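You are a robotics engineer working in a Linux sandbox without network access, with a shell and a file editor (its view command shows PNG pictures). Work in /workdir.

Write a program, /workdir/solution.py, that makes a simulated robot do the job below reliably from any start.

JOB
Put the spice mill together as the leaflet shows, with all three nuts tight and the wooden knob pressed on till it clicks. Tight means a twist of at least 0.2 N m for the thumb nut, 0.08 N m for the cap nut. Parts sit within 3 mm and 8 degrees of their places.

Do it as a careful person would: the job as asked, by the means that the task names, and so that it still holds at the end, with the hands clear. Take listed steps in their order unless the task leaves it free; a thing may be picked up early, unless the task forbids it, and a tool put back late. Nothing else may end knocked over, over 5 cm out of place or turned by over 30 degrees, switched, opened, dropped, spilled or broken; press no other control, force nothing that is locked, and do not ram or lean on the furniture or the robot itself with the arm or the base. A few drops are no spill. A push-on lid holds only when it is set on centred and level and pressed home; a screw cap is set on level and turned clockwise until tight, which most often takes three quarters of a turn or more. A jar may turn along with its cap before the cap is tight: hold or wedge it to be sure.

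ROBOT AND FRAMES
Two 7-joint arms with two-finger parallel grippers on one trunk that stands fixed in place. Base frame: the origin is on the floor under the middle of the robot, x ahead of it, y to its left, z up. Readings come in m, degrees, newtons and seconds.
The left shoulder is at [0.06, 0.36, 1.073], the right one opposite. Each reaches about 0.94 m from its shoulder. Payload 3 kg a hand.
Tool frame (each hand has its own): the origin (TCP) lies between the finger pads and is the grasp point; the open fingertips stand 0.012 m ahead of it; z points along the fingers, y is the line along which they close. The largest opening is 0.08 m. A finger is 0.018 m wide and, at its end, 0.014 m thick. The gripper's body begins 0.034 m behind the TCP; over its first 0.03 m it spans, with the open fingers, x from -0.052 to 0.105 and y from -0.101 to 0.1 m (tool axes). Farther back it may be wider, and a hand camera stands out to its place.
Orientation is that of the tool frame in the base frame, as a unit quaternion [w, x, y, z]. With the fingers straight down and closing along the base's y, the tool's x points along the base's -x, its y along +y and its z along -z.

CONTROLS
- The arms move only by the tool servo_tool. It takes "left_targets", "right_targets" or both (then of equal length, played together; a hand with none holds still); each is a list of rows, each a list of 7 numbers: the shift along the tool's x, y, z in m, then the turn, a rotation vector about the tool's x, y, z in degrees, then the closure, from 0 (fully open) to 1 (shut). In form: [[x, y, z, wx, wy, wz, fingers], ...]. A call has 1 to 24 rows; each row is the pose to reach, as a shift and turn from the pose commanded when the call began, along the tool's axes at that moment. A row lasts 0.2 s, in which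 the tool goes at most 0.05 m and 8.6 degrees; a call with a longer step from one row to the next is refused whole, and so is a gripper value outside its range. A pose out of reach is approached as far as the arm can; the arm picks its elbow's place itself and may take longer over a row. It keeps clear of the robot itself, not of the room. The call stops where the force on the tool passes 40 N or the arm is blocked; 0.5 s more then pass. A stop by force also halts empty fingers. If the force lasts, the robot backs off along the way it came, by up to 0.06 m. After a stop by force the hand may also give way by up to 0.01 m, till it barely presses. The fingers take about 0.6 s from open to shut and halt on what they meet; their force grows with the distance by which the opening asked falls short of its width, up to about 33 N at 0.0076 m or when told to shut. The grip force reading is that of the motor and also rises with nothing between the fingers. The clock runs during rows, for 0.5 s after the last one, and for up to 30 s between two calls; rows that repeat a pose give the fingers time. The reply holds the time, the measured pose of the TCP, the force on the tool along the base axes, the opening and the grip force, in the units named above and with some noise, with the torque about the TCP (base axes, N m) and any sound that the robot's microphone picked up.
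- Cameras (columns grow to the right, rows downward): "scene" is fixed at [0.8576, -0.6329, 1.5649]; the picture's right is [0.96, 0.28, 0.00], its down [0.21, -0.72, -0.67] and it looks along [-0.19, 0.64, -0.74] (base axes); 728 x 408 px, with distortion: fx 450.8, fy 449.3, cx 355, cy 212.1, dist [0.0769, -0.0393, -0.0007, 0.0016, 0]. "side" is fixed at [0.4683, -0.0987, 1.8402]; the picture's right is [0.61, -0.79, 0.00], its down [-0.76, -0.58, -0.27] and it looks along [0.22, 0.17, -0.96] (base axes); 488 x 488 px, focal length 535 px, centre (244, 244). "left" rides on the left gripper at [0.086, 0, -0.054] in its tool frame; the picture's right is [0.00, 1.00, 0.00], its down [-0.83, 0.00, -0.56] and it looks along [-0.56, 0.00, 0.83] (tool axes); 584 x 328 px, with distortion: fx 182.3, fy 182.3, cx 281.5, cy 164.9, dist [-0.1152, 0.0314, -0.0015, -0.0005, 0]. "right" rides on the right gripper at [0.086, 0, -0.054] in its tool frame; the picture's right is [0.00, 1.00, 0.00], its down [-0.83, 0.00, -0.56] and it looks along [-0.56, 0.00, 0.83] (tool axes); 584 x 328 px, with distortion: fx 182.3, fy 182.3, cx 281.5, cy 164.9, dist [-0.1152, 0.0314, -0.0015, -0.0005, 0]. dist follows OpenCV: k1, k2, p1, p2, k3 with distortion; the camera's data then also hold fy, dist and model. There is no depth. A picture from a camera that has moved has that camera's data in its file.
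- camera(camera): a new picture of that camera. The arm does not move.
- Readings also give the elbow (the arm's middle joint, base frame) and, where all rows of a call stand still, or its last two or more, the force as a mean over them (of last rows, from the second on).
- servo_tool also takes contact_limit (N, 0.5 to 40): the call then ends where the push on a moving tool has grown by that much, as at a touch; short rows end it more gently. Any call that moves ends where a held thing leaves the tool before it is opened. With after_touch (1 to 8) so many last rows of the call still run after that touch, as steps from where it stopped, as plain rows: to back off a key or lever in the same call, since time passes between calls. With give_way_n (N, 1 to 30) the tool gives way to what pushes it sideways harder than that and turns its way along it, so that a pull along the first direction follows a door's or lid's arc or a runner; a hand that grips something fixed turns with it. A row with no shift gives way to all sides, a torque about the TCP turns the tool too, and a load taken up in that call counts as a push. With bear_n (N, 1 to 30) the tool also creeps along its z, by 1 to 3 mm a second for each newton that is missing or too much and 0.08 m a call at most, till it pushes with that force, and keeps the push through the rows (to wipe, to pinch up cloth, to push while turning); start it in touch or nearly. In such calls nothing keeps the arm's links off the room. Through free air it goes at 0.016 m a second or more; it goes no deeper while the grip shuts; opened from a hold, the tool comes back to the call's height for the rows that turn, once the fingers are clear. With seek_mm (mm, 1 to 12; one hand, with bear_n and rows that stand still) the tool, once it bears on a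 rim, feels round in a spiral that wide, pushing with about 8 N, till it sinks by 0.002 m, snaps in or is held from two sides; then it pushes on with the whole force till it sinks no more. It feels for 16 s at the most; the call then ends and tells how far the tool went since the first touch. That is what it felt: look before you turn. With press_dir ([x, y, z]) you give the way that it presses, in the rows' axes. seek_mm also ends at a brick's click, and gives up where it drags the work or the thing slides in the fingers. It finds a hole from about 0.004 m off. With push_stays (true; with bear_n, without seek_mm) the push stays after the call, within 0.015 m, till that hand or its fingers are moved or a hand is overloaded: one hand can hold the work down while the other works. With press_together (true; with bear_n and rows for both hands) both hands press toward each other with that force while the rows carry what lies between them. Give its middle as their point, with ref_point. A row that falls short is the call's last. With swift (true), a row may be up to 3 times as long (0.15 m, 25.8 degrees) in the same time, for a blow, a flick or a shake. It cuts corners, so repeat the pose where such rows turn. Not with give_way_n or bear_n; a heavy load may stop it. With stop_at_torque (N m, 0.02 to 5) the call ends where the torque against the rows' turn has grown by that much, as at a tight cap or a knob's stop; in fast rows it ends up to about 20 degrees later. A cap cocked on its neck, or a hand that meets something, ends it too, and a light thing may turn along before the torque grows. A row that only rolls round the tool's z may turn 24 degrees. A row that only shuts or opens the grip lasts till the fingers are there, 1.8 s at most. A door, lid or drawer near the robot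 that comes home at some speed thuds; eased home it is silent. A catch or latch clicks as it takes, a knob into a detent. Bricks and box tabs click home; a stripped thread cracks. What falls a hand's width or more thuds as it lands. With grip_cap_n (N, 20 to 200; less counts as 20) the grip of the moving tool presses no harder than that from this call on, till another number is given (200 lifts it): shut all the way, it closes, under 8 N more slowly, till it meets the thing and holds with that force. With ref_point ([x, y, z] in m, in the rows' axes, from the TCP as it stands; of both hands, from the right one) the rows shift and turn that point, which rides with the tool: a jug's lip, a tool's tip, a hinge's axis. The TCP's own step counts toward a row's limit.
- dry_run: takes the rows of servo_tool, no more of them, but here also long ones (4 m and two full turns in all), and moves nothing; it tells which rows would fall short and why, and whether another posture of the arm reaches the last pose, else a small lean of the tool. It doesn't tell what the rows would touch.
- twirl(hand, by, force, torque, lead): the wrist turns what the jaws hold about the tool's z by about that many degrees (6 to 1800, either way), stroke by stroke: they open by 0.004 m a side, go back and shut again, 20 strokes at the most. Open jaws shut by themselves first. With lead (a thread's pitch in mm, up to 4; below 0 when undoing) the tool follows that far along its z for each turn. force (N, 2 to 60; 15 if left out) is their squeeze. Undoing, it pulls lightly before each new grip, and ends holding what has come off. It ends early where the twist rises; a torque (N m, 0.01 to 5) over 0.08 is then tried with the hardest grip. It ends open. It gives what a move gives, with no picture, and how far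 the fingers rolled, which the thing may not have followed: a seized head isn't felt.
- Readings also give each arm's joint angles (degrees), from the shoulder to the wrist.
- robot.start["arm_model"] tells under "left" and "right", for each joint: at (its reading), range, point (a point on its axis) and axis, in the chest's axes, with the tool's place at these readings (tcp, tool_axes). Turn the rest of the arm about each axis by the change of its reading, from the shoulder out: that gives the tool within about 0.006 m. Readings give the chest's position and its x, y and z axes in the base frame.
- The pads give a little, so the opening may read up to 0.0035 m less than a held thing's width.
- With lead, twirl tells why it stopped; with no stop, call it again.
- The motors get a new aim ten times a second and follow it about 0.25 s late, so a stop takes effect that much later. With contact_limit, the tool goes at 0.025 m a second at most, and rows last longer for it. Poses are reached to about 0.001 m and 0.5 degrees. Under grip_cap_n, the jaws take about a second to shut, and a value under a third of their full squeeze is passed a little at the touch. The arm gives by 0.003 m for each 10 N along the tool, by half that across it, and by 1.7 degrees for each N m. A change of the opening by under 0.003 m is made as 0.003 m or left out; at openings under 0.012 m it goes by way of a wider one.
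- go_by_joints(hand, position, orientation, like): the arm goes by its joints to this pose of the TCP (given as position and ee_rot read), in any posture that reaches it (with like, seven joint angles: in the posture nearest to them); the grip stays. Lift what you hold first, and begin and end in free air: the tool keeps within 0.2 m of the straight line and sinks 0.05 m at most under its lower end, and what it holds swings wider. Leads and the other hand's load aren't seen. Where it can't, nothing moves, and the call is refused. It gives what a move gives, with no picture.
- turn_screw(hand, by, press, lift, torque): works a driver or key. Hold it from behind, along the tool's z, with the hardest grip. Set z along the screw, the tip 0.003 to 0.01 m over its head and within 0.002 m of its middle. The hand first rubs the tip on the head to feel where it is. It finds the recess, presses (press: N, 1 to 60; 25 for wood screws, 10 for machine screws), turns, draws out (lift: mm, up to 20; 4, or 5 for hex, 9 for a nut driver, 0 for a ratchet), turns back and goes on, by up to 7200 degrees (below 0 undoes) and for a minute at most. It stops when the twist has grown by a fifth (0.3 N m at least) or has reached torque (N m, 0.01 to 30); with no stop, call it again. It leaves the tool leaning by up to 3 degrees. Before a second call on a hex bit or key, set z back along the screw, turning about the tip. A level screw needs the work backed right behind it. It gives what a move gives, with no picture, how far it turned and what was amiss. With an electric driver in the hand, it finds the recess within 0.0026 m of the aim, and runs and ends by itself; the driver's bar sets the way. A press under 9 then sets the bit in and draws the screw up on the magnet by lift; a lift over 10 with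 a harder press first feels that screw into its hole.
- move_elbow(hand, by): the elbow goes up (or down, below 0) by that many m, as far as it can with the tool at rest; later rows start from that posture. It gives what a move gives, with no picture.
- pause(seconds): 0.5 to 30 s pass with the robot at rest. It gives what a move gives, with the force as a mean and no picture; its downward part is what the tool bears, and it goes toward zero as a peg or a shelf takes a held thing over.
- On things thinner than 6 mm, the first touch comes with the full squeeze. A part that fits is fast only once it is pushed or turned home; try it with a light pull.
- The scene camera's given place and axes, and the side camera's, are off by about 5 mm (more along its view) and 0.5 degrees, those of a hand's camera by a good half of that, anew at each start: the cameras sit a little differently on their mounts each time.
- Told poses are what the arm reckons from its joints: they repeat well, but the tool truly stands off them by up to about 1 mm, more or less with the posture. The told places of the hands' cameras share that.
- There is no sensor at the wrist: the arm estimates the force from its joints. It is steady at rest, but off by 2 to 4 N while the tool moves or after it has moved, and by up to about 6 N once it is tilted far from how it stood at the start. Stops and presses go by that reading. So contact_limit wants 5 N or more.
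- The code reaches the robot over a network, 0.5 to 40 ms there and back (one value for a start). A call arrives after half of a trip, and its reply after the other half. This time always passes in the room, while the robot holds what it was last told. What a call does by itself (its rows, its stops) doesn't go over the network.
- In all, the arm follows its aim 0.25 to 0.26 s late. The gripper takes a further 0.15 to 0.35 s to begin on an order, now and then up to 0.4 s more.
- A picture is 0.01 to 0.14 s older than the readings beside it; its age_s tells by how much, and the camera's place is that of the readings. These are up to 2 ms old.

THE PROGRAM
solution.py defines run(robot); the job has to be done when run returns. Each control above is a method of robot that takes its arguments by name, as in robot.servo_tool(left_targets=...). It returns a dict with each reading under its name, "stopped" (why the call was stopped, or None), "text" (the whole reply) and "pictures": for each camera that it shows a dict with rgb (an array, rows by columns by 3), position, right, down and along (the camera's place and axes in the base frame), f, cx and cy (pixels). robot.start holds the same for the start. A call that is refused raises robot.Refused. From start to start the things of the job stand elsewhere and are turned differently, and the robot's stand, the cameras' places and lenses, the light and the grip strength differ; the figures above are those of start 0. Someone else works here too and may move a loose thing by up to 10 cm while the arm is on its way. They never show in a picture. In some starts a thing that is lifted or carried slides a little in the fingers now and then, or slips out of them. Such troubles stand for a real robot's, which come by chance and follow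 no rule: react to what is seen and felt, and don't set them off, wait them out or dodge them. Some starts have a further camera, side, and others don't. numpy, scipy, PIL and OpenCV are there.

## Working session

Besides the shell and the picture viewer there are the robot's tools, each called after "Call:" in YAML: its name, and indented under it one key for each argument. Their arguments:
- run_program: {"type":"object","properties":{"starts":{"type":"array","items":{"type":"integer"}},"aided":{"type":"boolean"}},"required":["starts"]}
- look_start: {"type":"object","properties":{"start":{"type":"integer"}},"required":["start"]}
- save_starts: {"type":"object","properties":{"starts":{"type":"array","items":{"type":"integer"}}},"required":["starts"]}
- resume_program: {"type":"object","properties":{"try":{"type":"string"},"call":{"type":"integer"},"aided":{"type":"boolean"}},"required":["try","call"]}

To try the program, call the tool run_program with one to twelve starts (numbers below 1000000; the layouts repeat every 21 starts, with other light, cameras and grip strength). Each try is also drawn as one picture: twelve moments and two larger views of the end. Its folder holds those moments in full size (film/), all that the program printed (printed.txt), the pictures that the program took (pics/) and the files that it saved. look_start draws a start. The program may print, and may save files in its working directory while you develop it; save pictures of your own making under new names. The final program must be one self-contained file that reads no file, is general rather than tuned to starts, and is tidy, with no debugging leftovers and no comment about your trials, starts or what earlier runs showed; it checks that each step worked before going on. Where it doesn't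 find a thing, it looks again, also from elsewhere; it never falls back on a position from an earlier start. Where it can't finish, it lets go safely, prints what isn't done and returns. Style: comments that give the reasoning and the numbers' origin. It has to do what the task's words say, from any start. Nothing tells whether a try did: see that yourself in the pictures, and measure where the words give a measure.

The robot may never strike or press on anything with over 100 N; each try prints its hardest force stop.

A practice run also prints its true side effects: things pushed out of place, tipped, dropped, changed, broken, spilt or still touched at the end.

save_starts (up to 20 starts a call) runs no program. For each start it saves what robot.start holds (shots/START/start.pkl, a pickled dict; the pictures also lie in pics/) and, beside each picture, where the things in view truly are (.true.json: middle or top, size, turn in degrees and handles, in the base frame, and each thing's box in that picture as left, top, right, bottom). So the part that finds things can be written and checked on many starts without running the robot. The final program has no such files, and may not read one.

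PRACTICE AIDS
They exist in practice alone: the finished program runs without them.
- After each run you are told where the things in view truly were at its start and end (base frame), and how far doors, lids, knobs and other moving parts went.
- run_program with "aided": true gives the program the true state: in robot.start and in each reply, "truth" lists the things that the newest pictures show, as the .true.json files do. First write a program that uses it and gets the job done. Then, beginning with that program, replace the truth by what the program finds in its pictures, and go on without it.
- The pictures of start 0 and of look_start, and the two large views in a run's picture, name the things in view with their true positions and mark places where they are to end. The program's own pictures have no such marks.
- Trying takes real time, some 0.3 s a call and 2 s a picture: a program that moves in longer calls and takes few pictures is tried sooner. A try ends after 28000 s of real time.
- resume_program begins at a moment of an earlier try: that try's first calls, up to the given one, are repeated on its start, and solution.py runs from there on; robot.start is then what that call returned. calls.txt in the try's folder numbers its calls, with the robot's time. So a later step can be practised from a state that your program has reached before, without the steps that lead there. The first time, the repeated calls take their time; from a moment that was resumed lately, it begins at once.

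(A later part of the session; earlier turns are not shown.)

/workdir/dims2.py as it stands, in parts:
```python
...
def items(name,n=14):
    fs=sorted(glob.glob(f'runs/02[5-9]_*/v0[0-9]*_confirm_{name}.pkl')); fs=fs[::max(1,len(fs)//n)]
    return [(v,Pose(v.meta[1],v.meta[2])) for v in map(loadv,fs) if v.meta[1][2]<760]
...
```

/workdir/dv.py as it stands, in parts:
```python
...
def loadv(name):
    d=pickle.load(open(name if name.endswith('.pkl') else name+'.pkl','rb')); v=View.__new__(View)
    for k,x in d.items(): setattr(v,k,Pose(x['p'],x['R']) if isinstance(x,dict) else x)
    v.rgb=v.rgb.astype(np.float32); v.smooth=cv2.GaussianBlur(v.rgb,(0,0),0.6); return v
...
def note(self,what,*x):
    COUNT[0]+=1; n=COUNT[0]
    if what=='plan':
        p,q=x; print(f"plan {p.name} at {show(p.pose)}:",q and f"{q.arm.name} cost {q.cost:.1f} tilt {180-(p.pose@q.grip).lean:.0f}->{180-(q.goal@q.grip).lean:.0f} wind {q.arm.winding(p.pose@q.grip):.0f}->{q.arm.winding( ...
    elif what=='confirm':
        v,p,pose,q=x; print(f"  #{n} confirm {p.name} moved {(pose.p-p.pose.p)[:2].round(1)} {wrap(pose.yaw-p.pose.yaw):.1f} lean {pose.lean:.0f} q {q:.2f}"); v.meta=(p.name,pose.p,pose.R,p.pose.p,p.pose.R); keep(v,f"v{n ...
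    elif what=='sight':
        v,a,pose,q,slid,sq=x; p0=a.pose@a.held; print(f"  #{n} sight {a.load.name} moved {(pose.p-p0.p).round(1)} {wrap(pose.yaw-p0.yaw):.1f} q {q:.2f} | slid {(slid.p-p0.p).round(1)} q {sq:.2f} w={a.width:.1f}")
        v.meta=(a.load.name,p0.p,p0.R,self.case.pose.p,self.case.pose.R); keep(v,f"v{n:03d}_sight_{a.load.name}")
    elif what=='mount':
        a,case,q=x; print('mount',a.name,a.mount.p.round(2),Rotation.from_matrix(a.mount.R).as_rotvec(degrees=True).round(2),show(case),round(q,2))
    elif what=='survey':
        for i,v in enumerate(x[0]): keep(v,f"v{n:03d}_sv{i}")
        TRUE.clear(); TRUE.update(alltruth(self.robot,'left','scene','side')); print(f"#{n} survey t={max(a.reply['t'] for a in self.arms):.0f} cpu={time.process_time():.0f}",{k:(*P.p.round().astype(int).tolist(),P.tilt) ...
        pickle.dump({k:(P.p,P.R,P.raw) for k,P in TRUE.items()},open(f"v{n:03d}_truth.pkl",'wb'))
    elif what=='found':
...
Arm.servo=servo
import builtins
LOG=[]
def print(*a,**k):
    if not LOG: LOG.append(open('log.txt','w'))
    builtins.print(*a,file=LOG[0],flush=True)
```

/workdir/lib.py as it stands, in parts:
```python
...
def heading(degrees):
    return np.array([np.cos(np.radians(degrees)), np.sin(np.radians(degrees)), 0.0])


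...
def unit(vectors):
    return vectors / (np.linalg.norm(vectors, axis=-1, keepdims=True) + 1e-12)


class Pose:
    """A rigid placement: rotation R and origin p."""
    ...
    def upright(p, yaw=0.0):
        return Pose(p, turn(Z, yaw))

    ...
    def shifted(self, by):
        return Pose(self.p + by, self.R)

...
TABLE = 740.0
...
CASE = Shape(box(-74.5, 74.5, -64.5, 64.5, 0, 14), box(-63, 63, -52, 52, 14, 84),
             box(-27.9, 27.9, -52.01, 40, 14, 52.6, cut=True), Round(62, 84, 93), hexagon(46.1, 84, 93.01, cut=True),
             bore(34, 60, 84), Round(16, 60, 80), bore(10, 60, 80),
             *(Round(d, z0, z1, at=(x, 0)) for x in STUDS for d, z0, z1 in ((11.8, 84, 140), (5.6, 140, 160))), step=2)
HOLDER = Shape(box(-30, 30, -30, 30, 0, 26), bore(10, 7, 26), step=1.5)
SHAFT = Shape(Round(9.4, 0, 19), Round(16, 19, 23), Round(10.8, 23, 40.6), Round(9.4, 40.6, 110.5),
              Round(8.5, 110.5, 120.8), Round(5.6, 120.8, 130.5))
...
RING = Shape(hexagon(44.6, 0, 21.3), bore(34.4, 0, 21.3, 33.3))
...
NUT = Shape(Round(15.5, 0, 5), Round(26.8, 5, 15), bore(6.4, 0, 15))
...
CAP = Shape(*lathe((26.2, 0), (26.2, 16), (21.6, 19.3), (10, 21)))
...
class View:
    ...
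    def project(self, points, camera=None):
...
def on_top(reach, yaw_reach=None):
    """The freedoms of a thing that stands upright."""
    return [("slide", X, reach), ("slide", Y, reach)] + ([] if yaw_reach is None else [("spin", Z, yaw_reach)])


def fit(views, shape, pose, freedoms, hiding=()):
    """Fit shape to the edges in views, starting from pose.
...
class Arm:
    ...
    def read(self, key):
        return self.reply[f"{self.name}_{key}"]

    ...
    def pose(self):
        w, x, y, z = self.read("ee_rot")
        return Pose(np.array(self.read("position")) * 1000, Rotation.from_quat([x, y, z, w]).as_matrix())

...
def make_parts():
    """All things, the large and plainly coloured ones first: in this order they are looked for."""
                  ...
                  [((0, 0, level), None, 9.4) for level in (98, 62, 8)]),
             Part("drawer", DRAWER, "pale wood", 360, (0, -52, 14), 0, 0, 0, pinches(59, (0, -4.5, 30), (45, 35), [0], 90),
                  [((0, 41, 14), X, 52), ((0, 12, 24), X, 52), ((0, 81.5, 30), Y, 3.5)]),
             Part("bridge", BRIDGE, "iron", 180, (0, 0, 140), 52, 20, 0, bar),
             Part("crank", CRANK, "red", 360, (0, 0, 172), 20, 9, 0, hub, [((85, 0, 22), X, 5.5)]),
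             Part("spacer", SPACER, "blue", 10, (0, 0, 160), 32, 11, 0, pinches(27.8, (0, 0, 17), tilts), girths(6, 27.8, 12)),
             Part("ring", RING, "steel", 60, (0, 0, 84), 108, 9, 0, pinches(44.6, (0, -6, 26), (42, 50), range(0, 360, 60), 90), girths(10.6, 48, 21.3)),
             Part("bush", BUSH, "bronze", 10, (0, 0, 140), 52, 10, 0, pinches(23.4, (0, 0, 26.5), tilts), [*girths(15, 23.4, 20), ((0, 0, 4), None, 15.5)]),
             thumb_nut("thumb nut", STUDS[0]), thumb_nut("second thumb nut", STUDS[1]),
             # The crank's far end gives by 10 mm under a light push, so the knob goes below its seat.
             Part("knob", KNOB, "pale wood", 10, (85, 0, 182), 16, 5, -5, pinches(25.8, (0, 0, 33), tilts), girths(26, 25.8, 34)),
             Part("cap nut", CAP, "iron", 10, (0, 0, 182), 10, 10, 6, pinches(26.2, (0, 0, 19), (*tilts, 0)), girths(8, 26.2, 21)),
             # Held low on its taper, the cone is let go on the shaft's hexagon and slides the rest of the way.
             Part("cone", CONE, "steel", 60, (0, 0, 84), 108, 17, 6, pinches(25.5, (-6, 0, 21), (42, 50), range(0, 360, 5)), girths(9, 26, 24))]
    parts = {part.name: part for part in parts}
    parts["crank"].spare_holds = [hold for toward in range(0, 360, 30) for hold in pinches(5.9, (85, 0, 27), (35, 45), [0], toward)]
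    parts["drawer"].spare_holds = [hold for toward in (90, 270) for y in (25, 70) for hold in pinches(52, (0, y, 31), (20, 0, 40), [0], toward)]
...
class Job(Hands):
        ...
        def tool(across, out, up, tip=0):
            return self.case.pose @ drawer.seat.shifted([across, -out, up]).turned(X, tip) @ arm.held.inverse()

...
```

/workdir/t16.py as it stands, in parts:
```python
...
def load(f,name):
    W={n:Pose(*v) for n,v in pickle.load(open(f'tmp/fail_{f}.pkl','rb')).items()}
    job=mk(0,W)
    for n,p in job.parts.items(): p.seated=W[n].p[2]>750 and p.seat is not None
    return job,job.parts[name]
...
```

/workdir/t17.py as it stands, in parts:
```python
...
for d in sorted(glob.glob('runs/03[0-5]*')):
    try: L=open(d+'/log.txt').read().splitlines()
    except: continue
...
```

View /workdir/o.png

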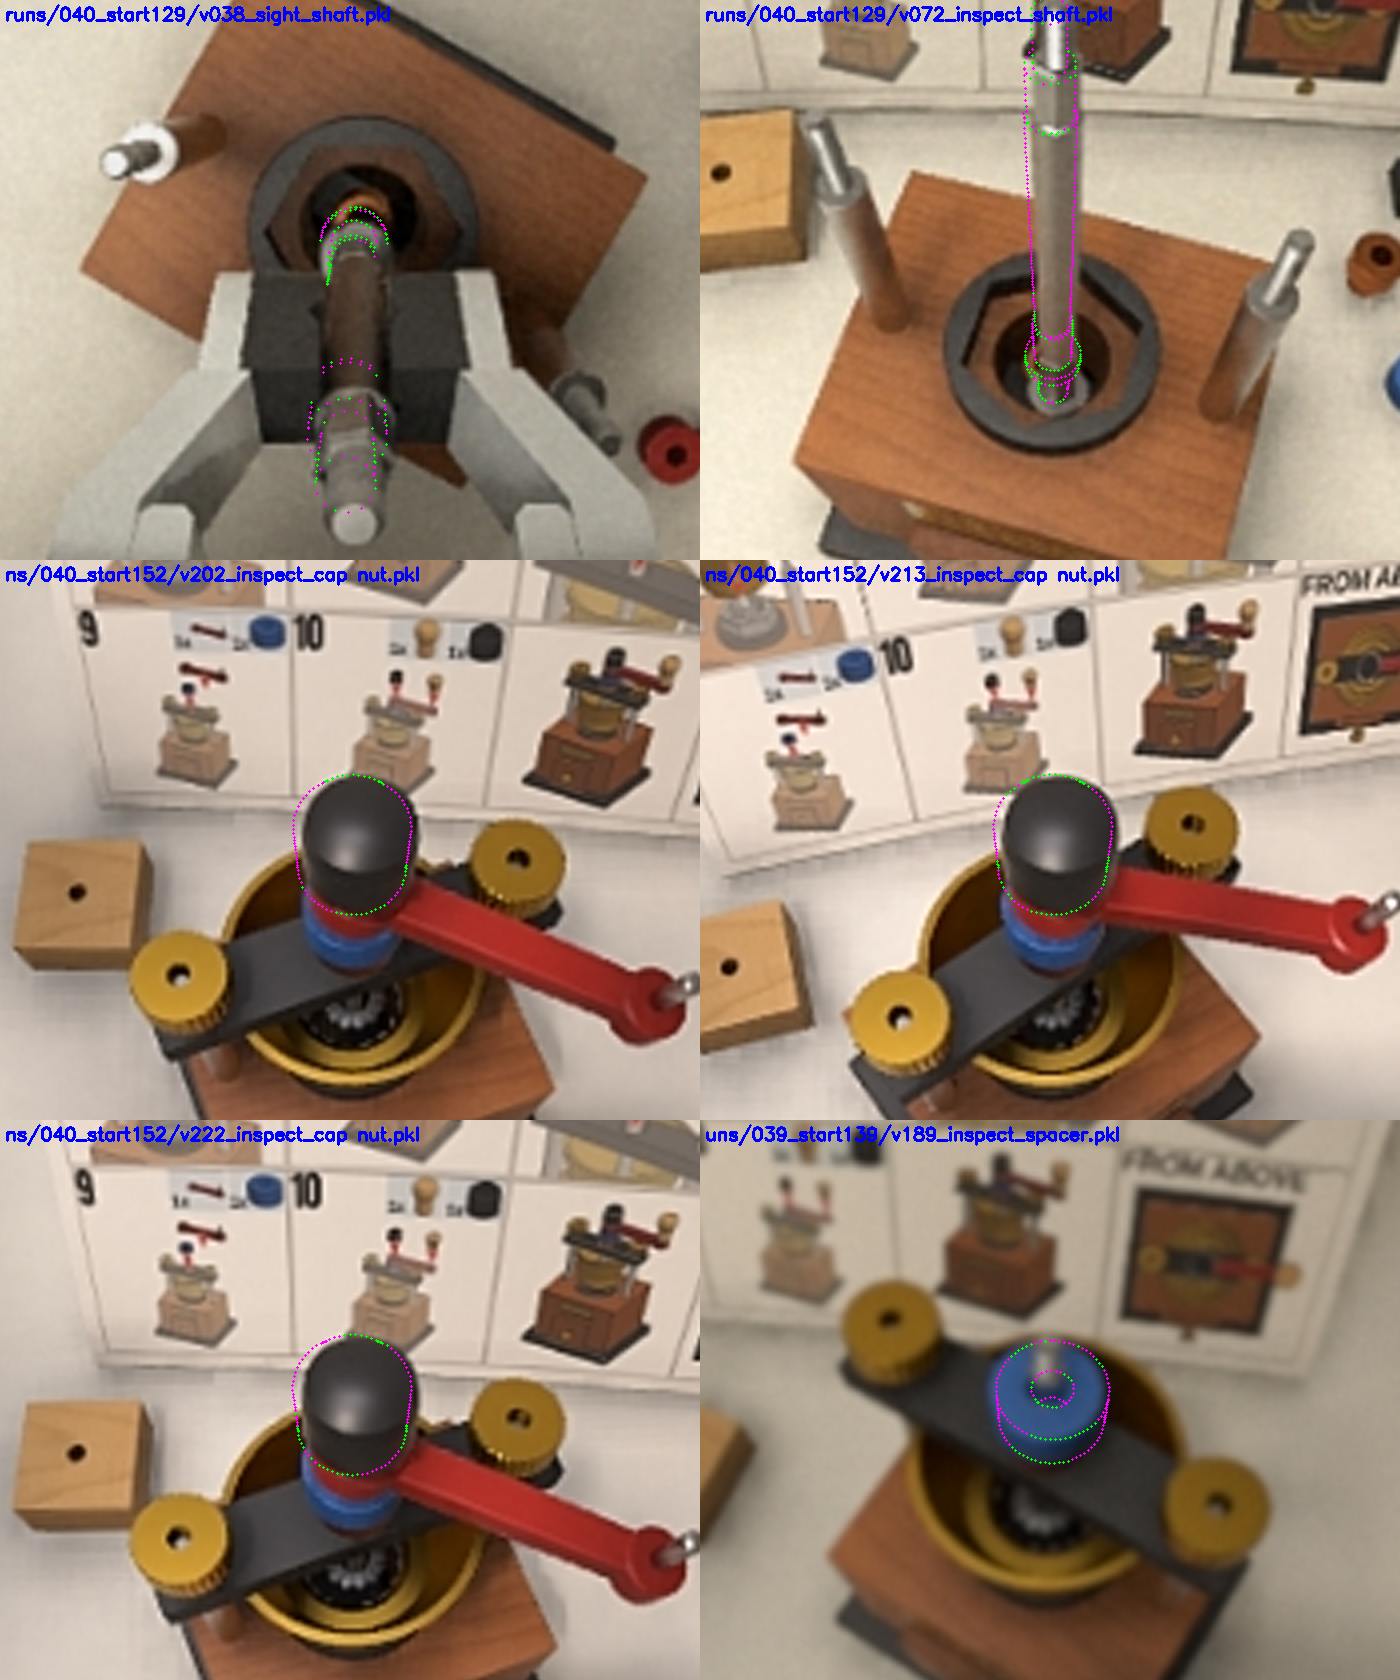

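```bash
cd /workdir && cat > t33.py <<'E'
import sys,glob,time,re
exec(open('lib.py').read()); exec(open('dv.py').read().split('import builtins')[0])
for f in sorted(glob.glob('runs/03[3-9]*/v*_sight_shaft.pkl')+glob.glob('runs/04*/v*_sight_shaft.pkl')):
    v=loadv(f); g=Pose(v.meta[1],v.meta[2]); tool=v.tool
    n=int(re.search(r'v(\d+)_',f).group(1)); log=open(f.rsplit('/',1)[0]+'/log.txt').read(); rest=log[log.index(f'#{n} sight'):].split('\n')[2:]
    ins=[]
    for l in rest:
        if l.startswith('  insert'): ins.append(l.split('shaft ')[-1])
        elif l.startswith('  gauge'): ins.append('G'+l.split()[-1])
        else: break
    pads=unit(tool.R[:,1]*[1,1,0]); fw=np.cross(pads,Z)
    F=[("slide",fw,3),("slide",pads,1)]
    p0,q0=fit([v],SHAFT,g,F)
    p1,q1=fit([v],SHAFT,g,[*F,("spin",pads,9,tool.p)])
    p2,q2=fit([v],SHAFT,g.shifted(-Z*3),[*F,("spin",pads,9,tool.p),("slide",Z,6)])
    d=lambda p:f"{(p.p-p0.p)@fw:5.1f}"
    print(f[5:-16],f"q0 {q0:.2f} | tip {d(p1)} q {q1:.2f} | tip {d(p2)} z {p2.p[2]-g.p[2]:5.1f} q {q2:.2f} |",len(ins),[i for i in ins if i[0]=='G'],ins[-1][:26] if ins else '')
E
python3 t33.py | tail -75
```

```text
033_start21/v038 q0 0.81 | tip  -0.1 q 0.81 | tip   0.1 z  -1.4 q 0.81 | 1 [] -0.4 [0. 0. 0.] 0
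033_start24/v042 q0 0.80 | tip   0.2 q 0.79 | tip  -0.2 z   3.7 q 0.86 | 1 [] -0.5 [0. 0. 0.] 0
033_start27/v038 q0 0.76 | tip  -0.2 q 0.76 | tip  -0.4 z   1.8 q 0.77 | 1 [] -0.49 [0. 0. 0.] 0
033_start28/v053 q0 0.83 | tip  -0.1 q 0.84 | tip  -0.2 z   0.9 q 0.84 | 1 [] -0.4 [0. 0. 0.] 0
033_start28/v080 q0 0.70 | tip   0.4 q 0.74 | tip   1.1 z  -5.6 q 0.76 | 1 [] 10.46 [0. 0. 0.] 0
033_start34/v046 q0 0.72 | tip  -0.2 q 0.74 | tip  -6.0 z  -1.3 q 0.67 | 1 [] -0.5 [0. 0. 0.] 0
033_start37/v069 q0 0.69 | tip  -0.2 q 0.69 | tip  -0.7 z   4.0 q 0.70 | 1 [] -0.6 [0. 0. 0.] 0
033_start40/v048 q0 0.89 | tip   0.1 q 0.88 | tip  -0.3 z   2.3 q 0.90 | 1 [] -0.4 [0. 0. 0.] 0
033_start41/v040 q0 0.74 | tip  -0.4 q 0.75 | tip  -0.5 z   0.6 q 0.77 | 1 [] -0.5 [0. 0. 0.] 0
034_start45/v038 q0 0.74 | tip  -0.2 q 0.75 | tip  -0.1 z   0.3 q 0.74 | 0 [] 
034_start49/v047 q0 0.81 | tip  -0.2 q 0.80 | tip  -0.6 z   3.5 q 0.83 | 0 [] 
034_start52/v051 q0 0.72 | tip  -0.0 q 0.71 | tip  -4.3 z  -1.1 q 0.74 | 0 [] 
034_start54/v096 q0 0.72 | tip  -0.3 q 0.73 | tip   1.0 z  -8.6 q 0.78 | 0 [] 
034_start55/v042 q0 0.76 | tip   0.3 q 0.75 | tip   0.2 z   1.7 q 0.78 | 0 [] 
034_start56/v049 q0 0.61 | tip   0.6 q 0.60 | tip   0.1 z   3.0 q 0.60 | 0 [] 
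034_start57/v044 q0 0.73 | tip  -3.5 q 0.73 | tip  -3.3 z  -2.5 q 0.73 | 0 [] 
034_start59/v038 q0 0.61 | tip  -0.5 q 0.65 | tip  -0.3 z  -1.7 q 0.64 | 0 [] 
034_start60/v049 q0 0.78 | tip   0.0 q 0.79 | tip  -0.1 z   1.9 q 0.79 | 0 [] 
034_start61/v073 q0 0.76 | tip   0.6 q 0.76 | tip   0.4 z   1.7 q 0.77 | 0 [] 
034_start62/v062 q0 0.81 | tip  -0.1 q 0.83 | tip  -3.7 z  -4.0 q 0.76 | 0 [] 
035_start64/v045 q0 0.77 | tip  -0.1 q 0.78 | tip  -0.3 z   2.3 q 0.79 | 0 [] 
035_start66/v060 q0 0.74 | tip  -0.2 q 0.73 | tip  -0.2 z   0.3 q 0.74 | 0 [] 
035_start67/v054 q0 0.65 | tip   0.3 q 0.66 | tip   0.1 z   1.4 q 0.68 | 0 [] 
035_start68/v073 q0 0.46 | tip  -0.5 q 0.49 | tip  -0.4 z  -5.4 q 0.52 | 0 [] 
035_start70/v048 q0 0.52 | tip  -5.3 q 0.72 | tip  -4.5 z  -6.3 q 0.76 | 0 [] 
035_start71/v046 q0 0.52 | tip  -0.2 q 0.51 | tip  -2.4 z -10.2 q 0.63 | 0 [] 
035_start75/v038 q0 0.81 | tip   0.1 q 0.80 | tip  -4.1 z  -0.7 q 0.73 | 0 [] 
035_start76/v043 q0 0.58 | tip  -0.6 q 0.60 | tip   1.3 z  -7.2 q 0.76 | 0 [] 
035_start79/v074 q0 0.77 | tip   0.1 q 0.78 | tip  -0.1 z   2.0 q 0.76 | 0 [] 
035_start81/v053 q0 0.73 | tip  -1.3 q 0.74 | tip  -1.1 z   1.6 q 0.74 | 0 [] 
035_start83/v038 q0 0.51 | tip  -0.9 q 0.56 | tip   0.4 z  -9.9 q 0.61 | 0 [] 
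036_start106/v115 q0 0.71 | tip   3.5 q 0.75 | tip   3.2 z  -0.2 q 0.75 | 0 [] 
036_start107/v049 q0 0.59 | tip  -3.7 q 0.65 | tip  -3.4 z  -3.5 q 0.61 | 0 [] 
036_start111/v087 q0 0.75 | tip  -1.6 q 0.75 | tip  -1.5 z   2.0 q 0.75 | 0 [] 
036_start112/v104 q0 0.75 | tip  -0.7 q 0.78 | tip   2.9 z  -0.6 q 0.76 | 0 [] 
036_start116/v123 q0 0.69 | tip  -1.7 q 0.76 | tip  -2.0 z  -0.3 q 0.76 | 0 [] 
038_start119/v050 q0 0.56 | tip   0.5 q 0.59 | tip   1.5 z   1.7 q 0.79 | 0 [] 
038_start121/v102 q0 0.64 | tip   7.1 q 0.74 | tip   1.7 z  -0.2 q 0.79 | 0 [] 
038_start122/v059 q0 0.72 | tip  -0.0 q 0.79 | tip   0.8 z  -0.5 q 0.79 | 0 [] 
038_start123/v074 q0 0.64 | tip  -0.8 q 0.71 | tip  -0.9 z  -0.3 q 0.71 | 0 [] 
038_start125/v060 q0 0.59 | tip   0.6 q 0.57 | tip   0.5 z -14.0 q 0.64 | 0 [] 
038_start126/v101 q0 0.68 | tip   3.6 q 0.70 | tip   3.5 z   0.6 q 0.67 | 0 [] 
038_start127/v113 q0 0.65 | tip   0.4 q 0.67 | tip   8.7 z   0.7 q 0.67 | 0 [] 
039_start129/v038 q0 0.68 | tip  -2.2 q 0.73 | tip  -2.1 z  -0.1 q 0.73 | 0 [] 
039_start130/v054 q0 0.72 | tip  -4.3 q 0.68 | tip  -4.4 z  -2.6 q 0.67 | 0 [] 
039_start131/v048 q0 0.76 | tip  -3.5 q 0.76 | tip  -3.2 z  -2.7 q 0.74 | 0 [] 
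039_start132/v038 q0 0.67 | tip  -1.1 q 0.70 | tip  -1.0 z   3.1 q 0.71 | 0 [] 
039_start133/v053 q0 0.78 | tip  -1.3 q 0.83 | tip  -1.3 z   0.9 q 0.82 | 0 [] 
039_start137/v043 q0 0.86 | tip   0.1 q 0.86 | tip  -3.8 z  -3.2 q 0.77 | 0 [] 
039_start138/v088 q0 0.64 | tip  -4.8 q 0.62 | tip  -5.0 z  -3.6 q 0.61 | 0 [] 
039_start139/v043 q0 0.74 | tip  -8.4 q 0.67 | tip  -8.5 z   2.1 q 0.67 | 0 [] 
039_start142/v106 q0 0.74 | tip   0.2 q 0.73 | tip  -0.1 z   1.7 q 0.76 | 0 [] 
039_start144/v055 q0 0.76 | tip  -1.1 q 0.79 | tip  -1.4 z   3.1 q 0.78 | 0 [] 
039_start145/v083 q0 0.67 | tip   0.4 q 0.65 | tip  -0.2 z   3.7 q 0.63 | 0 [] 
039_start146/v065 q0 0.64 | tip  -3.4 q 0.70 | tip  -3.5 z  -4.2 q 0.67 | 0 [] 
040_start129/v038 q0 0.72 | tip  -0.9 q 0.75 | tip   0.8 z  -2.4 q 0.74 | 0 [] 
040_start138/v070 q0 0.65 | tip  -4.4 q 0.63 | tip  -4.4 z  -1.8 q 0.64 | 0 [] 
040_start145/v076 q0 0.65 | tip   0.4 q 0.65 | tip   0.3 z   0.8 q 0.65 | 0 [] 
040_start147/v040 q0 0.77 | tip  -1.3 q 0.69 | tip  -0.7 z   2.5 q 0.76 | 0 [] 
040_start148/v047 q0 0.82 | tip   0.2 q 0.82 | tip   0.2 z  -0.2 q 0.83 | 0 [] 
040_start149/v038 q0 0.61 | tip  -0.4 q 0.64 | tip  -0.7 z   2.9 q 0.63 | 0 [] 
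040_start150/v038 q0 0.71 | tip  -1.4 q 0.68 | tip  -1.2 z  -0.7 q 0.71 | 0 [] 
040_start151/v054 q0 0.83 | tip  -0.3 q 0.82 | tip  -0.6 z   2.7 q 0.81 | 0 [] 
040_start152/v048 q0 0.71 | tip  -0.1 q 0.72 | tip  -4.6 z  -5.4 q 0.64 | 0 [] 
040_start153/v058 q0 0.75 | tip  -0.7 q 0.76 | tip  -1.0 z   3.1 q 0.80 | 0 [] 
040_start154/v055 q0 0.76 | tip  -1.1 q 0.76 | tip  -1.3 z   1.3 q 0.77 | 0 [] 
040_start155/v043 q0 0.63 | tip  -4.4 q 0.55 | tip  -0.1 z   3.7 q 0.65 | 0 [] 
```

```bash
cd /workdir && cat > t34.py <<'E'
import sys,glob,time,re
exec(open('lib.py').read()); exec(open('dv.py').read().split('import builtins')[0])
T=[]
for f in sys.argv[1:]:
    v=loadv(f); g=Pose(v.meta[1],v.meta[2]); s=8
    im=cv2.resize(v.rgb.astype(np.uint8),None,fx=s,fy=s,interpolation=cv2.INTER_CUBIC)[...,::-1].copy()
    x,y=(v.project(g([0,0,60]))*s).astype(int)
    for z,r in ((0,4.7),(23,8),(40.6,5.4),(110.5,4.7),(130.5,2.8)):
        for a in range(0,360,20):
            u,w=(v.project(g(heading(a)*r+Z*z))+0.5)*s; cv2.circle(im,(int(u),int(w)),1,(0,255,0),-1)
    T.append(im[max(y-300,0):y+700,x-220:x+220][:1000])
cv2.imwrite('o.png',np.hstack([t[:min(len(u) for u in T)] for t in T]))
E
python3 t34.py runs/040_start129/v038_sight_shaft.pkl runs/040_start150/v038_sight_shaft.pkl runs/039_start129/v038_sight_shaft.pkl; grep -B5 -A4 "sight shaft" runs/040_start150/log.txt runs/039_start129/log.txt -h | sed 's/  */ /g' | cut -c1-170;  grep -A2 "sight shaft" runs/040_start129/log.txt; grep "insert.*shaft" runs/040_start129/log.txt | sed 's/.*F=/F=/; s/ w=.*shaft//' | tail -32 | tr '\n' ';'
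```

```text
plan shaft at [857.8 214.2 747. ] yaw 6.1 lean 0.0: left cost 0.7 tilt 35->35 wind 26->15 goal [743.9 70.5 800.5] yaw -4.6 lean 0.0 t=138
 #34 confirm shaft moved [ 0.2 -1.4] 0.0 lean 0 q 0.70
 #35 confirm shaft moved [-0.5 0.2] 0.0 lean 0 q 0.83
 #36 confirm shaft moved [-0.1 0.1] 0.0 lean 0 q 0.82
 grasped t=158 p=[857.3 212.9 846.8] F=[ 0.5 -0.7 0.2] Mz=-0.15 w=9.0 g=37.5 9.4
 #38 sight shaft moved [ 0.8 -0.5 0. ] 0.0 q 0.71 | slid [ 1.4 -0.2 1.4] q 0.69 w=9.0
 shaft yaw -22.06 0.68
 case [-0.82 -0.7 0. ] -0.01 0.9
 insert t=171 p=[742.3 69.6 899.9] F=[ 0.2 -0.8 2.3] Mz=-0.15 w=9.0 g=36.9 the force on the tool changed by as much as was a shaft -0.4 [0. 0. 0.] 0
 case [-0.02 -0.25 0. ] -0.07 0.89
--
plan shaft at [857.7 214.2 747. ] yaw 5.9 lean 0.0: left cost 0.7 tilt 35->35 wind 26->15 goal [743.3 70.3 800.5] yaw -4.7 lean 0.0 t=133
 #34 confirm shaft moved [ 0.2 -0.6] 0.0 lean 0 q 0.66
 #35 confirm shaft moved [-0.5 0. ] 0.0 lean 0 q 0.78
 #36 confirm shaft moved [ 0.2 -0. ] 0.0 lean 0 q 0.80
 grasped t=155 p=[857.1 213.3 846.7] F=[-0.8 -0.4 -0.5] Mz=0.09 w=9.0 g=33.2 9.4
 #38 sight shaft moved [-0.1 -0.4 0. ] 0.0 q 0.68 | slid [ 0.8 -0.2 2.2] q 0.71 w=9.0
 shaft yaw 31.16 0.75
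 case [-0.52 -0.43 0. ] 0.03 0.92
 insert t=168 p=[742.1 70.5 899.7] F=[-1.3 -1.6 1.3] Mz=0.25 w=9.0 g=33.0 the force on the tool changed by as much as was a shaft -0.5 [0. 0. 0.] 0
 case [ 0.18 -0.24 0. ] -0.09 0.89
  #38 sight shaft moved [ 0.5 -0.6  0. ] 0.0 q 0.72 | slid [-0.4 -0.7 -4.6] q 0.75 w=9.0
  shaft yaw -40.18 0.64
  case [ 0.   -0.81  0.  ] -0.03 0.93
F=[-1.1 -0.4 -0.3] Mz=0.05 19.6 [0. 0. 0.] 0;F=[ 0.2  0.  -1.2] Mz=0.17 19.4 [0. 0. 0.] 0;F=[-0.7 -1.  -1.1] Mz=0.28 19.3 [0.78 0.45 0.  ] 0;F=[-1.7 -0.2 -0.5] Mz=0.12 19.4 [0.  0.9 0. ] 0;F=[-1.3 -0.6 -0.1] Mz=0.31 19.6 [-0.78  0.45  0.  ] 0;F=[-1.7  0.2 -0.4] Mz=0.06 19.4 [-0.78 -0.45  0.  ] 0;F=[-0.2  0.  -0.5] Mz=0.14 19.5 [-0.  -0.9  0. ] 0;F=[-1.1 -1.6 -1.7] Mz=0.31 19.4 [ 0.78 -0.45  0.  ] 0;F=[-0.9 -0.7  0.1] Mz=0.18 19.2 [1.56 0.9  0.  ] 0;F=[-0.2  0.5 -0.1] Mz=0.12 19.3 [0.9  1.56 0.  ] 0;F=[-1.9  1.4  0.2] Mz=-0.12 19.4 [0.  1.8 0. ] 0;F=[-0.6  0.2 -0.5] Mz=0.18 19.3 [-0.9   1.56  0.  ] 0;F=[-1.8 -1.  -0.6] Mz=0.22 19.4 [-1.56  0.9   0.  ] 0;F=[-1.6  0.1 -0.5] Mz=0.17 19.3 [-1.8  0.   0. ] 0;F=[-0.2  1.5  0.3] Mz=-0.10 19.4 [-1.56 -0.9   0.  ] 0;F=[-0.6 -1.2  0.6] Mz=0.12 19.3 [-0.9  -1.56  0.  ] 0;F=[-1.8  0.8  0.7] Mz=0.13 19.3 [-0.  -1.8  0. ] 0;F=[-1.1 -2.3  0.1] Mz=0.22 19.2 [ 0.9  -1.56  0.  ] 0;F=[-0.7 -0.9  0.4] Mz=0.23 19.4 [ 1.56 -0.9   0.  ] 0;F=[ 0.4  0.4 -0.2] Mz=0.07 19.4 [ 1.8 -0.   0. ] 0;F=[-1.3 -0.1  0.2] Mz=0.14 19.2 [2.34 1.35 0.  ] 0;F=[-1.9 -0.6 -0.4] Mz=0.12 19.1 [1.74 2.07 0.  ] 0;F=[-1.4 -0.6  0.5] Mz=0.27 19.3 [0.92 2.54 0.  ] 0;F=[-0.8  0.  -0.9] Mz=0.08 19.3 [0.  2.7 0. ] 0;F=[-1.4 -0.2 -1.1] Mz=0.11 19.2 [-0.92  2.54  0.  ] 0;F=[ 0.2  0.1 -3.1] Mz=0.21 19.1 [-1.74  2.07  0.  ] 0;F=[-0.8  0.2 -1.5] Mz=0.09 19.2 [-2.34  1.35  0.  ] 0;F=[-1.   0.2 -0.9] Mz=-0.02 18.8 [-2.66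  0.47  0.  ] 0;F=[-2.6  1.3  0.6] Mz=0.08 1.7 [-2.66 -0.47  0.  ] 0;
```

View /workdir/o.png

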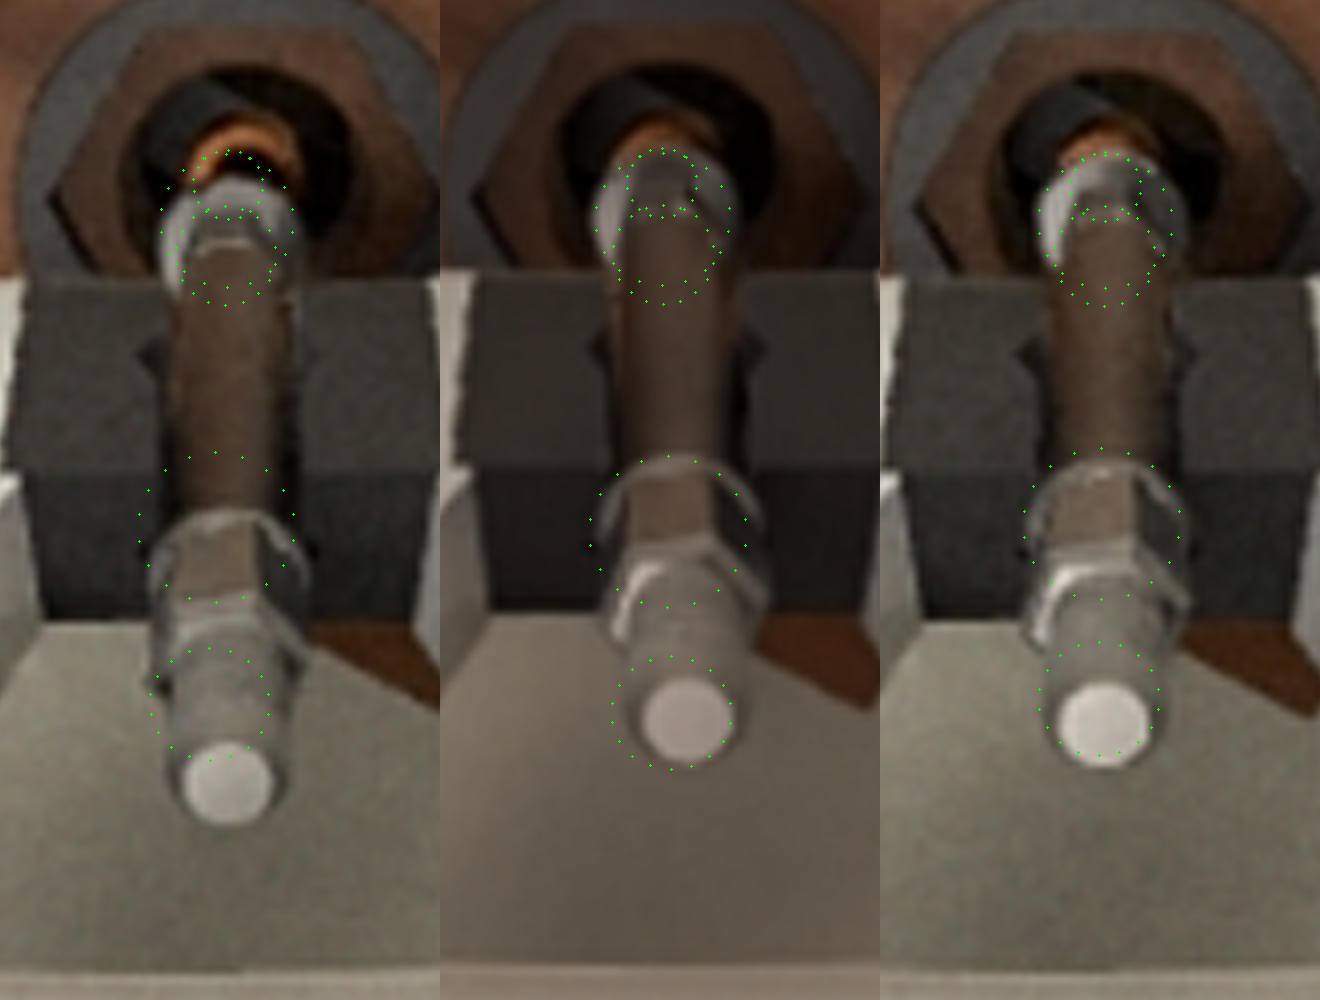

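```bash
cd /workdir && cat > t35.py <<'E'
import sys,glob,time,re
exec(open('lib.py').read()); exec(open('dv.py').read().split('import builtins')[0])
for d in sorted(glob.glob('runs/039*')+glob.glob('runs/04*')):
    T={k:Pose(a,b) for k,(a,b,c) in pickle.load(open(d+'/v001_truth.pkl','rb')).items()}
    H=T.get('holder') or Pose(T['shaft'].p-Z*7,T['shaft'].R); H=Pose([*H.p[:2],TABLE],H.R); out=[]
    for f in sorted(glob.glob(d+'/v*_confirm_shaft.pkl'))[-3:]:
        v=loadv(f); S=Pose(v.meta[1],v.meta[2]); pads=unit(v.tool.R[:,1]*[1,1,0]); fw=np.cross(pads,Z)
        p,q=fit([v],HOLDER,H.shifted([1,1,0]),on_top(4,4),[(SHAFT,S)])
        out.append(f"H {(p.p-H.p)@fw:4.1f} {(p.p-H.p)@pads:4.1f} q{q:.2f} S-H {(S.p-p.p)@fw:4.1f} {(S.p-p.p)@pads:4.1f}")
    print(d[5:],' | '.join(out))
E
python3 t35.py
```

```text
039_start129 H  1.2 -0.6 q0.97 S-H -0.9  0.9 | H  1.2 -0.5 q0.98 S-H -0.5  0.6 | H  1.1 -0.4 q0.97 S-H -0.5  0.6
039_start130 H -0.4  0.1 q0.95 S-H -2.0  0.6 | H -0.2  0.4 q0.96 S-H -0.2  0.3 | H -0.1  0.1 q0.96 S-H -0.4  0.4
039_start131 H  1.5 -0.7 q0.95 S-H -0.9  0.7 | H  1.9  0.1 q0.95 S-H  0.4  0.5 | H  1.7  0.2 q0.98 S-H -0.4  0.9
039_start132 H  0.5  0.4 q0.92 S-H  0.6  0.5 | H  0.4  0.3 q0.94 S-H  0.4  0.2 | H  0.2  0.5 q0.94 S-H  0.4  0.1
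039_start133 H -0.4 -0.4 q0.97 S-H  0.8  0.1 | H -0.2 -0.3 q0.98 S-H  0.2  0.2 | H -0.1 -0.1 q0.96 S-H  0.2  0.2
039_start137 H  0.4 -0.5 q0.99 S-H -0.3  0.5 | H  0.6 -0.3 q0.91 S-H -0.4  0.2 | H  0.4 -0.7 q0.70 S-H -0.4  0.5
039_start138 H  0.7 -0.1 q0.92 S-H  0.3  0.6 | H  0.9  0.2 q0.91 S-H  0.2  0.1 | H  1.1  0.5 q0.95 S-H -0.4  0.2
039_start139 H -0.1 -0.2 q0.97 S-H -2.1  1.0 | H  0.2 -0.8 q0.97 S-H -2.5  0.8 | H  0.1 -0.6 q0.98 S-H -2.8  0.7
039_start142 H  0.4 -0.3 q0.94 S-H -0.2  0.6 | H  0.2 -0.9 q0.93 S-H -0.0  0.4 | H -0.1 -0.9 q0.87 S-H -0.3  0.3
039_start144 H -0.2 -0.1 q0.97 S-H -0.6  0.1 | H -0.1  0.1 q0.96 S-H -0.0  0.2 | H -0.0  0.4 q0.94 S-H  0.2  0.1
039_start145 H  1.0 -0.8 q0.90 S-H -1.1  0.4 | H  0.7 -0.7 q0.80 S-H -0.1  0.3 | H  1.0 -0.5 q0.74 S-H -0.5  0.2
039_start146 H  1.0  0.0 q0.92 S-H -0.5  0.7 | H  0.8 -0.0 q0.92 S-H -0.6  0.7 | H  0.6  0.2 q0.82 S-H -0.4  0.5
040_start129 H  1.1 -0.7 q0.98 S-H -1.6  0.5 | H  1.3 -0.6 q0.98 S-H -3.1  0.8 | H  1.0 -0.3 q0.98 S-H -3.2  0.6
040_start138 H  0.7  0.5 q0.95 S-H -0.4  0.4 | H  0.9  0.8 q0.90 S-H -0.1  0.4 | H  0.5  1.3 q0.94 S-H -0.6  0.3
040_start145 H  1.3 -0.6 q0.87 S-H -0.8  0.3 | H  1.2 -0.6 q0.82 S-H -0.2  0.2 | H  1.0 -0.8 q0.74 S-H -0.0  0.0
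040_start147 H -0.2 -0.3 q0.92 S-H  0.8  0.5 | H  0.0 -0.1 q0.93 S-H  0.6  0.1 | H  0.2 -0.2 q0.81 S-H  0.2  0.2
040_start148 H -1.0 -0.1 q0.98 S-H  0.0  0.4 | H -1.0 -0.1 q0.98 S-H  0.4  0.4 | H -0.7  0.5 q0.99 S-H -0.1  0.3
040_start149 H  0.9 -0.6 q0.88 S-H -0.3  0.6 | H  1.0 -0.8 q0.86 S-H -0.2  0.2 | H  0.8 -0.5 q0.87 S-H -0.1  0.1
040_start150 H  0.9  0.2 q0.98 S-H -0.4  0.9 | H  1.1  0.2 q0.98 S-H -0.3  0.4 | H  1.1  0.2 q0.96 S-H -0.2  0.3
040_start151 H -0.4 -2.0 q0.90 S-H -0.2  0.4 | H -0.1 -1.2 q0.84 S-H -0.3  0.3 | H -0.3 -1.3 q0.82 S-H -0.4  0.4
040_start152 H  1.9  0.2 q0.95 S-H -0.7  0.3 | H  2.1  0.5 q0.92 S-H  0.3  0.0 | H  2.1  0.5 q0.92 S-H -0.5  0.4
040_start153 H  0.4 -0.2 q0.88 S-H  0.6  0.5 | H  0.6  0.2 q0.94 S-H  0.5  0.3 | H  0.9  0.5 q0.96 S-H  0.5  0.3
040_start154 H  1.3 -0.6 q0.95 S-H  0.9  0.3 | H  1.3 -0.1 q0.97 S-H  0.5  0.3 | H  1.2 -0.3 q0.96 S-H  0.1  0.6
040_start155 H  1.0 -0.1 q0.86 S-H -2.2  0.1 | H  1.1 -0.9 q0.83 S-H -0.3  0.5 | H  1.6 -0.1 q0.71 S-H -0.1  0.4
```

```bash
cd /workdir && cat > t36.py <<'E'
import sys,glob,time,re,collections
exec(open('lib.py').read()); exec(open('dv.py').read().split('import builtins')[0])
P=make_parts(); ORD=['shaft','cone','ring','hopper','bridge','bush','thumb nut','second thumb nut','spacer','crank','cap nut','knob']
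R=collections.defaultdict(list)
for d in sorted(glob.glob('runs/039*')+glob.glob('runs/04*')):
    if d.endswith('040_start129'): continue
    seen={}; fs=sorted(glob.glob(d+'/v*_inspect_*.pkl')); prev=None
    cs=sorted(glob.glob(d+'/v*_sight_shaft.pkl')); m=loadv(cs[-1]).meta; C=Pose(m[3],m[4])
    for f in fs:
        v=loadv(f); n=v.meta[0]; pose=Pose(v.meta[1],v.meta[2])
        C,_=fit([v],CASE,C,on_top(3,2),[(P[k].shape,seen[k]) for k in seen])
        hid=[(CASE,C)]+[(P[k].shape,seen[k]) for k in seen if k!=n]
        def test(n,v,hid,yaw):
            part=P[n]; rest=Pose.upright(C(part.seat.p)+Z*{NUT:6,CAP:6}.get(part.shape,0),yaw); side=unit(np.cross(Z,rest.p-v.camera.p)); o=[]
            for extra in ([],[("slide",side,1.5)]):
                fr=[("spin",Z,30)]*(part.shape is RING)+extra
                p,q=fit([v],part.shape,rest,[("slide",Z,3),*fr],hid); p2,q2=fit([v],part.shape,rest.shifted(Z*6),[("slide",Z,14),*fr],hid)
                o.append(q2 if q2>q+0.08 else q)
            return o
        if n not in('crank','knob'): R[n].append(test(n,v,hid,pose.yaw))
        seen[n]=pose; i=ORD.index(n)+1
        if i<len(ORD) and ORD[i] not in('crank','knob'): R['no '+ORD[i]].append(test(ORD[i],v,[(CASE,C)]+[(P[k].shape,seen[k]) for k in seen],C.yaw))
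for k in sorted(R):
    a=np.array(R[k]); s=np.sort(a,0); e=s[-4:] if k.startswith('no ') else s[:5]
    print(f"{k:20s}",len(a),'old',e[:,0].round(2),'new',e[:,1].round(2),'median',np.median(a,0).round(2))
E
python3 t36.py
```

```text
bridge               23 old [0.79 0.82 0.83 0.86 0.88] new [0.86 0.89 0.9  0.92 0.92] median [0.94 0.94]
bush                 22 old [0.43 0.62 0.63 0.74 0.77] new [0.81 0.86 0.87 0.88 0.9 ] median [0.91 0.93]
cap nut              26 old [0.36 0.37 0.37 0.42 0.52] new [0.76 0.89 0.9  0.9  0.9 ] median [0.83 0.95]
cone                 23 old [0.73 0.73 0.75 0.75 0.75] new [0.71 0.72 0.72 0.75 0.76] median [0.8 0.8]
hopper               23 old [0.46 0.65 0.7  0.8  0.81] new [0.81 0.88 0.88 0.89 0.89] median [0.91 0.92]
no bridge            23 old [0.23 0.24 0.25 0.35] new [0.25 0.29 0.32 0.35] median [0.2 0.2]
no bush              23 old [0.37 0.39 0.4  0.43] new [0.45 0.45 0.48 0.49] median [0.31 0.39]
no cap nut           22 old [0.44 0.45 0.46 0.5 ] new [0.48 0.53 0.57 0.58] median [0.39 0.38]
no cone              23 old [0.51 0.51 0.54 0.54] new [0.49 0.52 0.54 0.56] median [0.45 0.45]
no hopper            23 old [0.32 0.34 0.34 0.38] new [0.35 0.37 0.39 0.4 ] median [0.27 0.32]
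no ring              23 old [0.74 0.76 0.78 0.79] new [0.75 0.76 0.78 0.78] median [0.7 0.7]
no second thumb nut  22 old [0.24 0.25 0.27 0.3 ] new [0.33 0.34 0.35 0.42] median [0.21 0.24]
no spacer            22 old [0.44 0.45 0.48 0.48] new [0.47 0.5  0.52 0.54] median [0.38 0.41]
no thumb nut         22 old [0.26 0.27 0.36 0.45] new [0.33 0.34 0.37 0.55] median [0.2  0.26]
ring                 23 old [0.85 0.9  0.9  0.91 0.91] new [0.84 0.91 0.91 0.92 0.92] median [0.93 0.93]
second thumb nut     22 old [0.74 0.74 0.84 0.85 0.85] new [0.84 0.85 0.89 0.89 0.9 ] median [0.91 0.93]
shaft                23 old [0.66 0.7  0.71 0.74 0.75] new [0.67 0.74 0.74 0.76 0.77] median [0.81 0.83]
spacer               23 old [0.31 0.68 0.72 0.84 0.86] new [0.84 0.86 0.86 0.88 0.88] median [0.88 0.9 ]
thumb nut            22 old [0.79 0.85 0.86 0.87 0.9 ] new [0.86 0.88 0.9  0.9  0.91] median [0.93 0.94]
```

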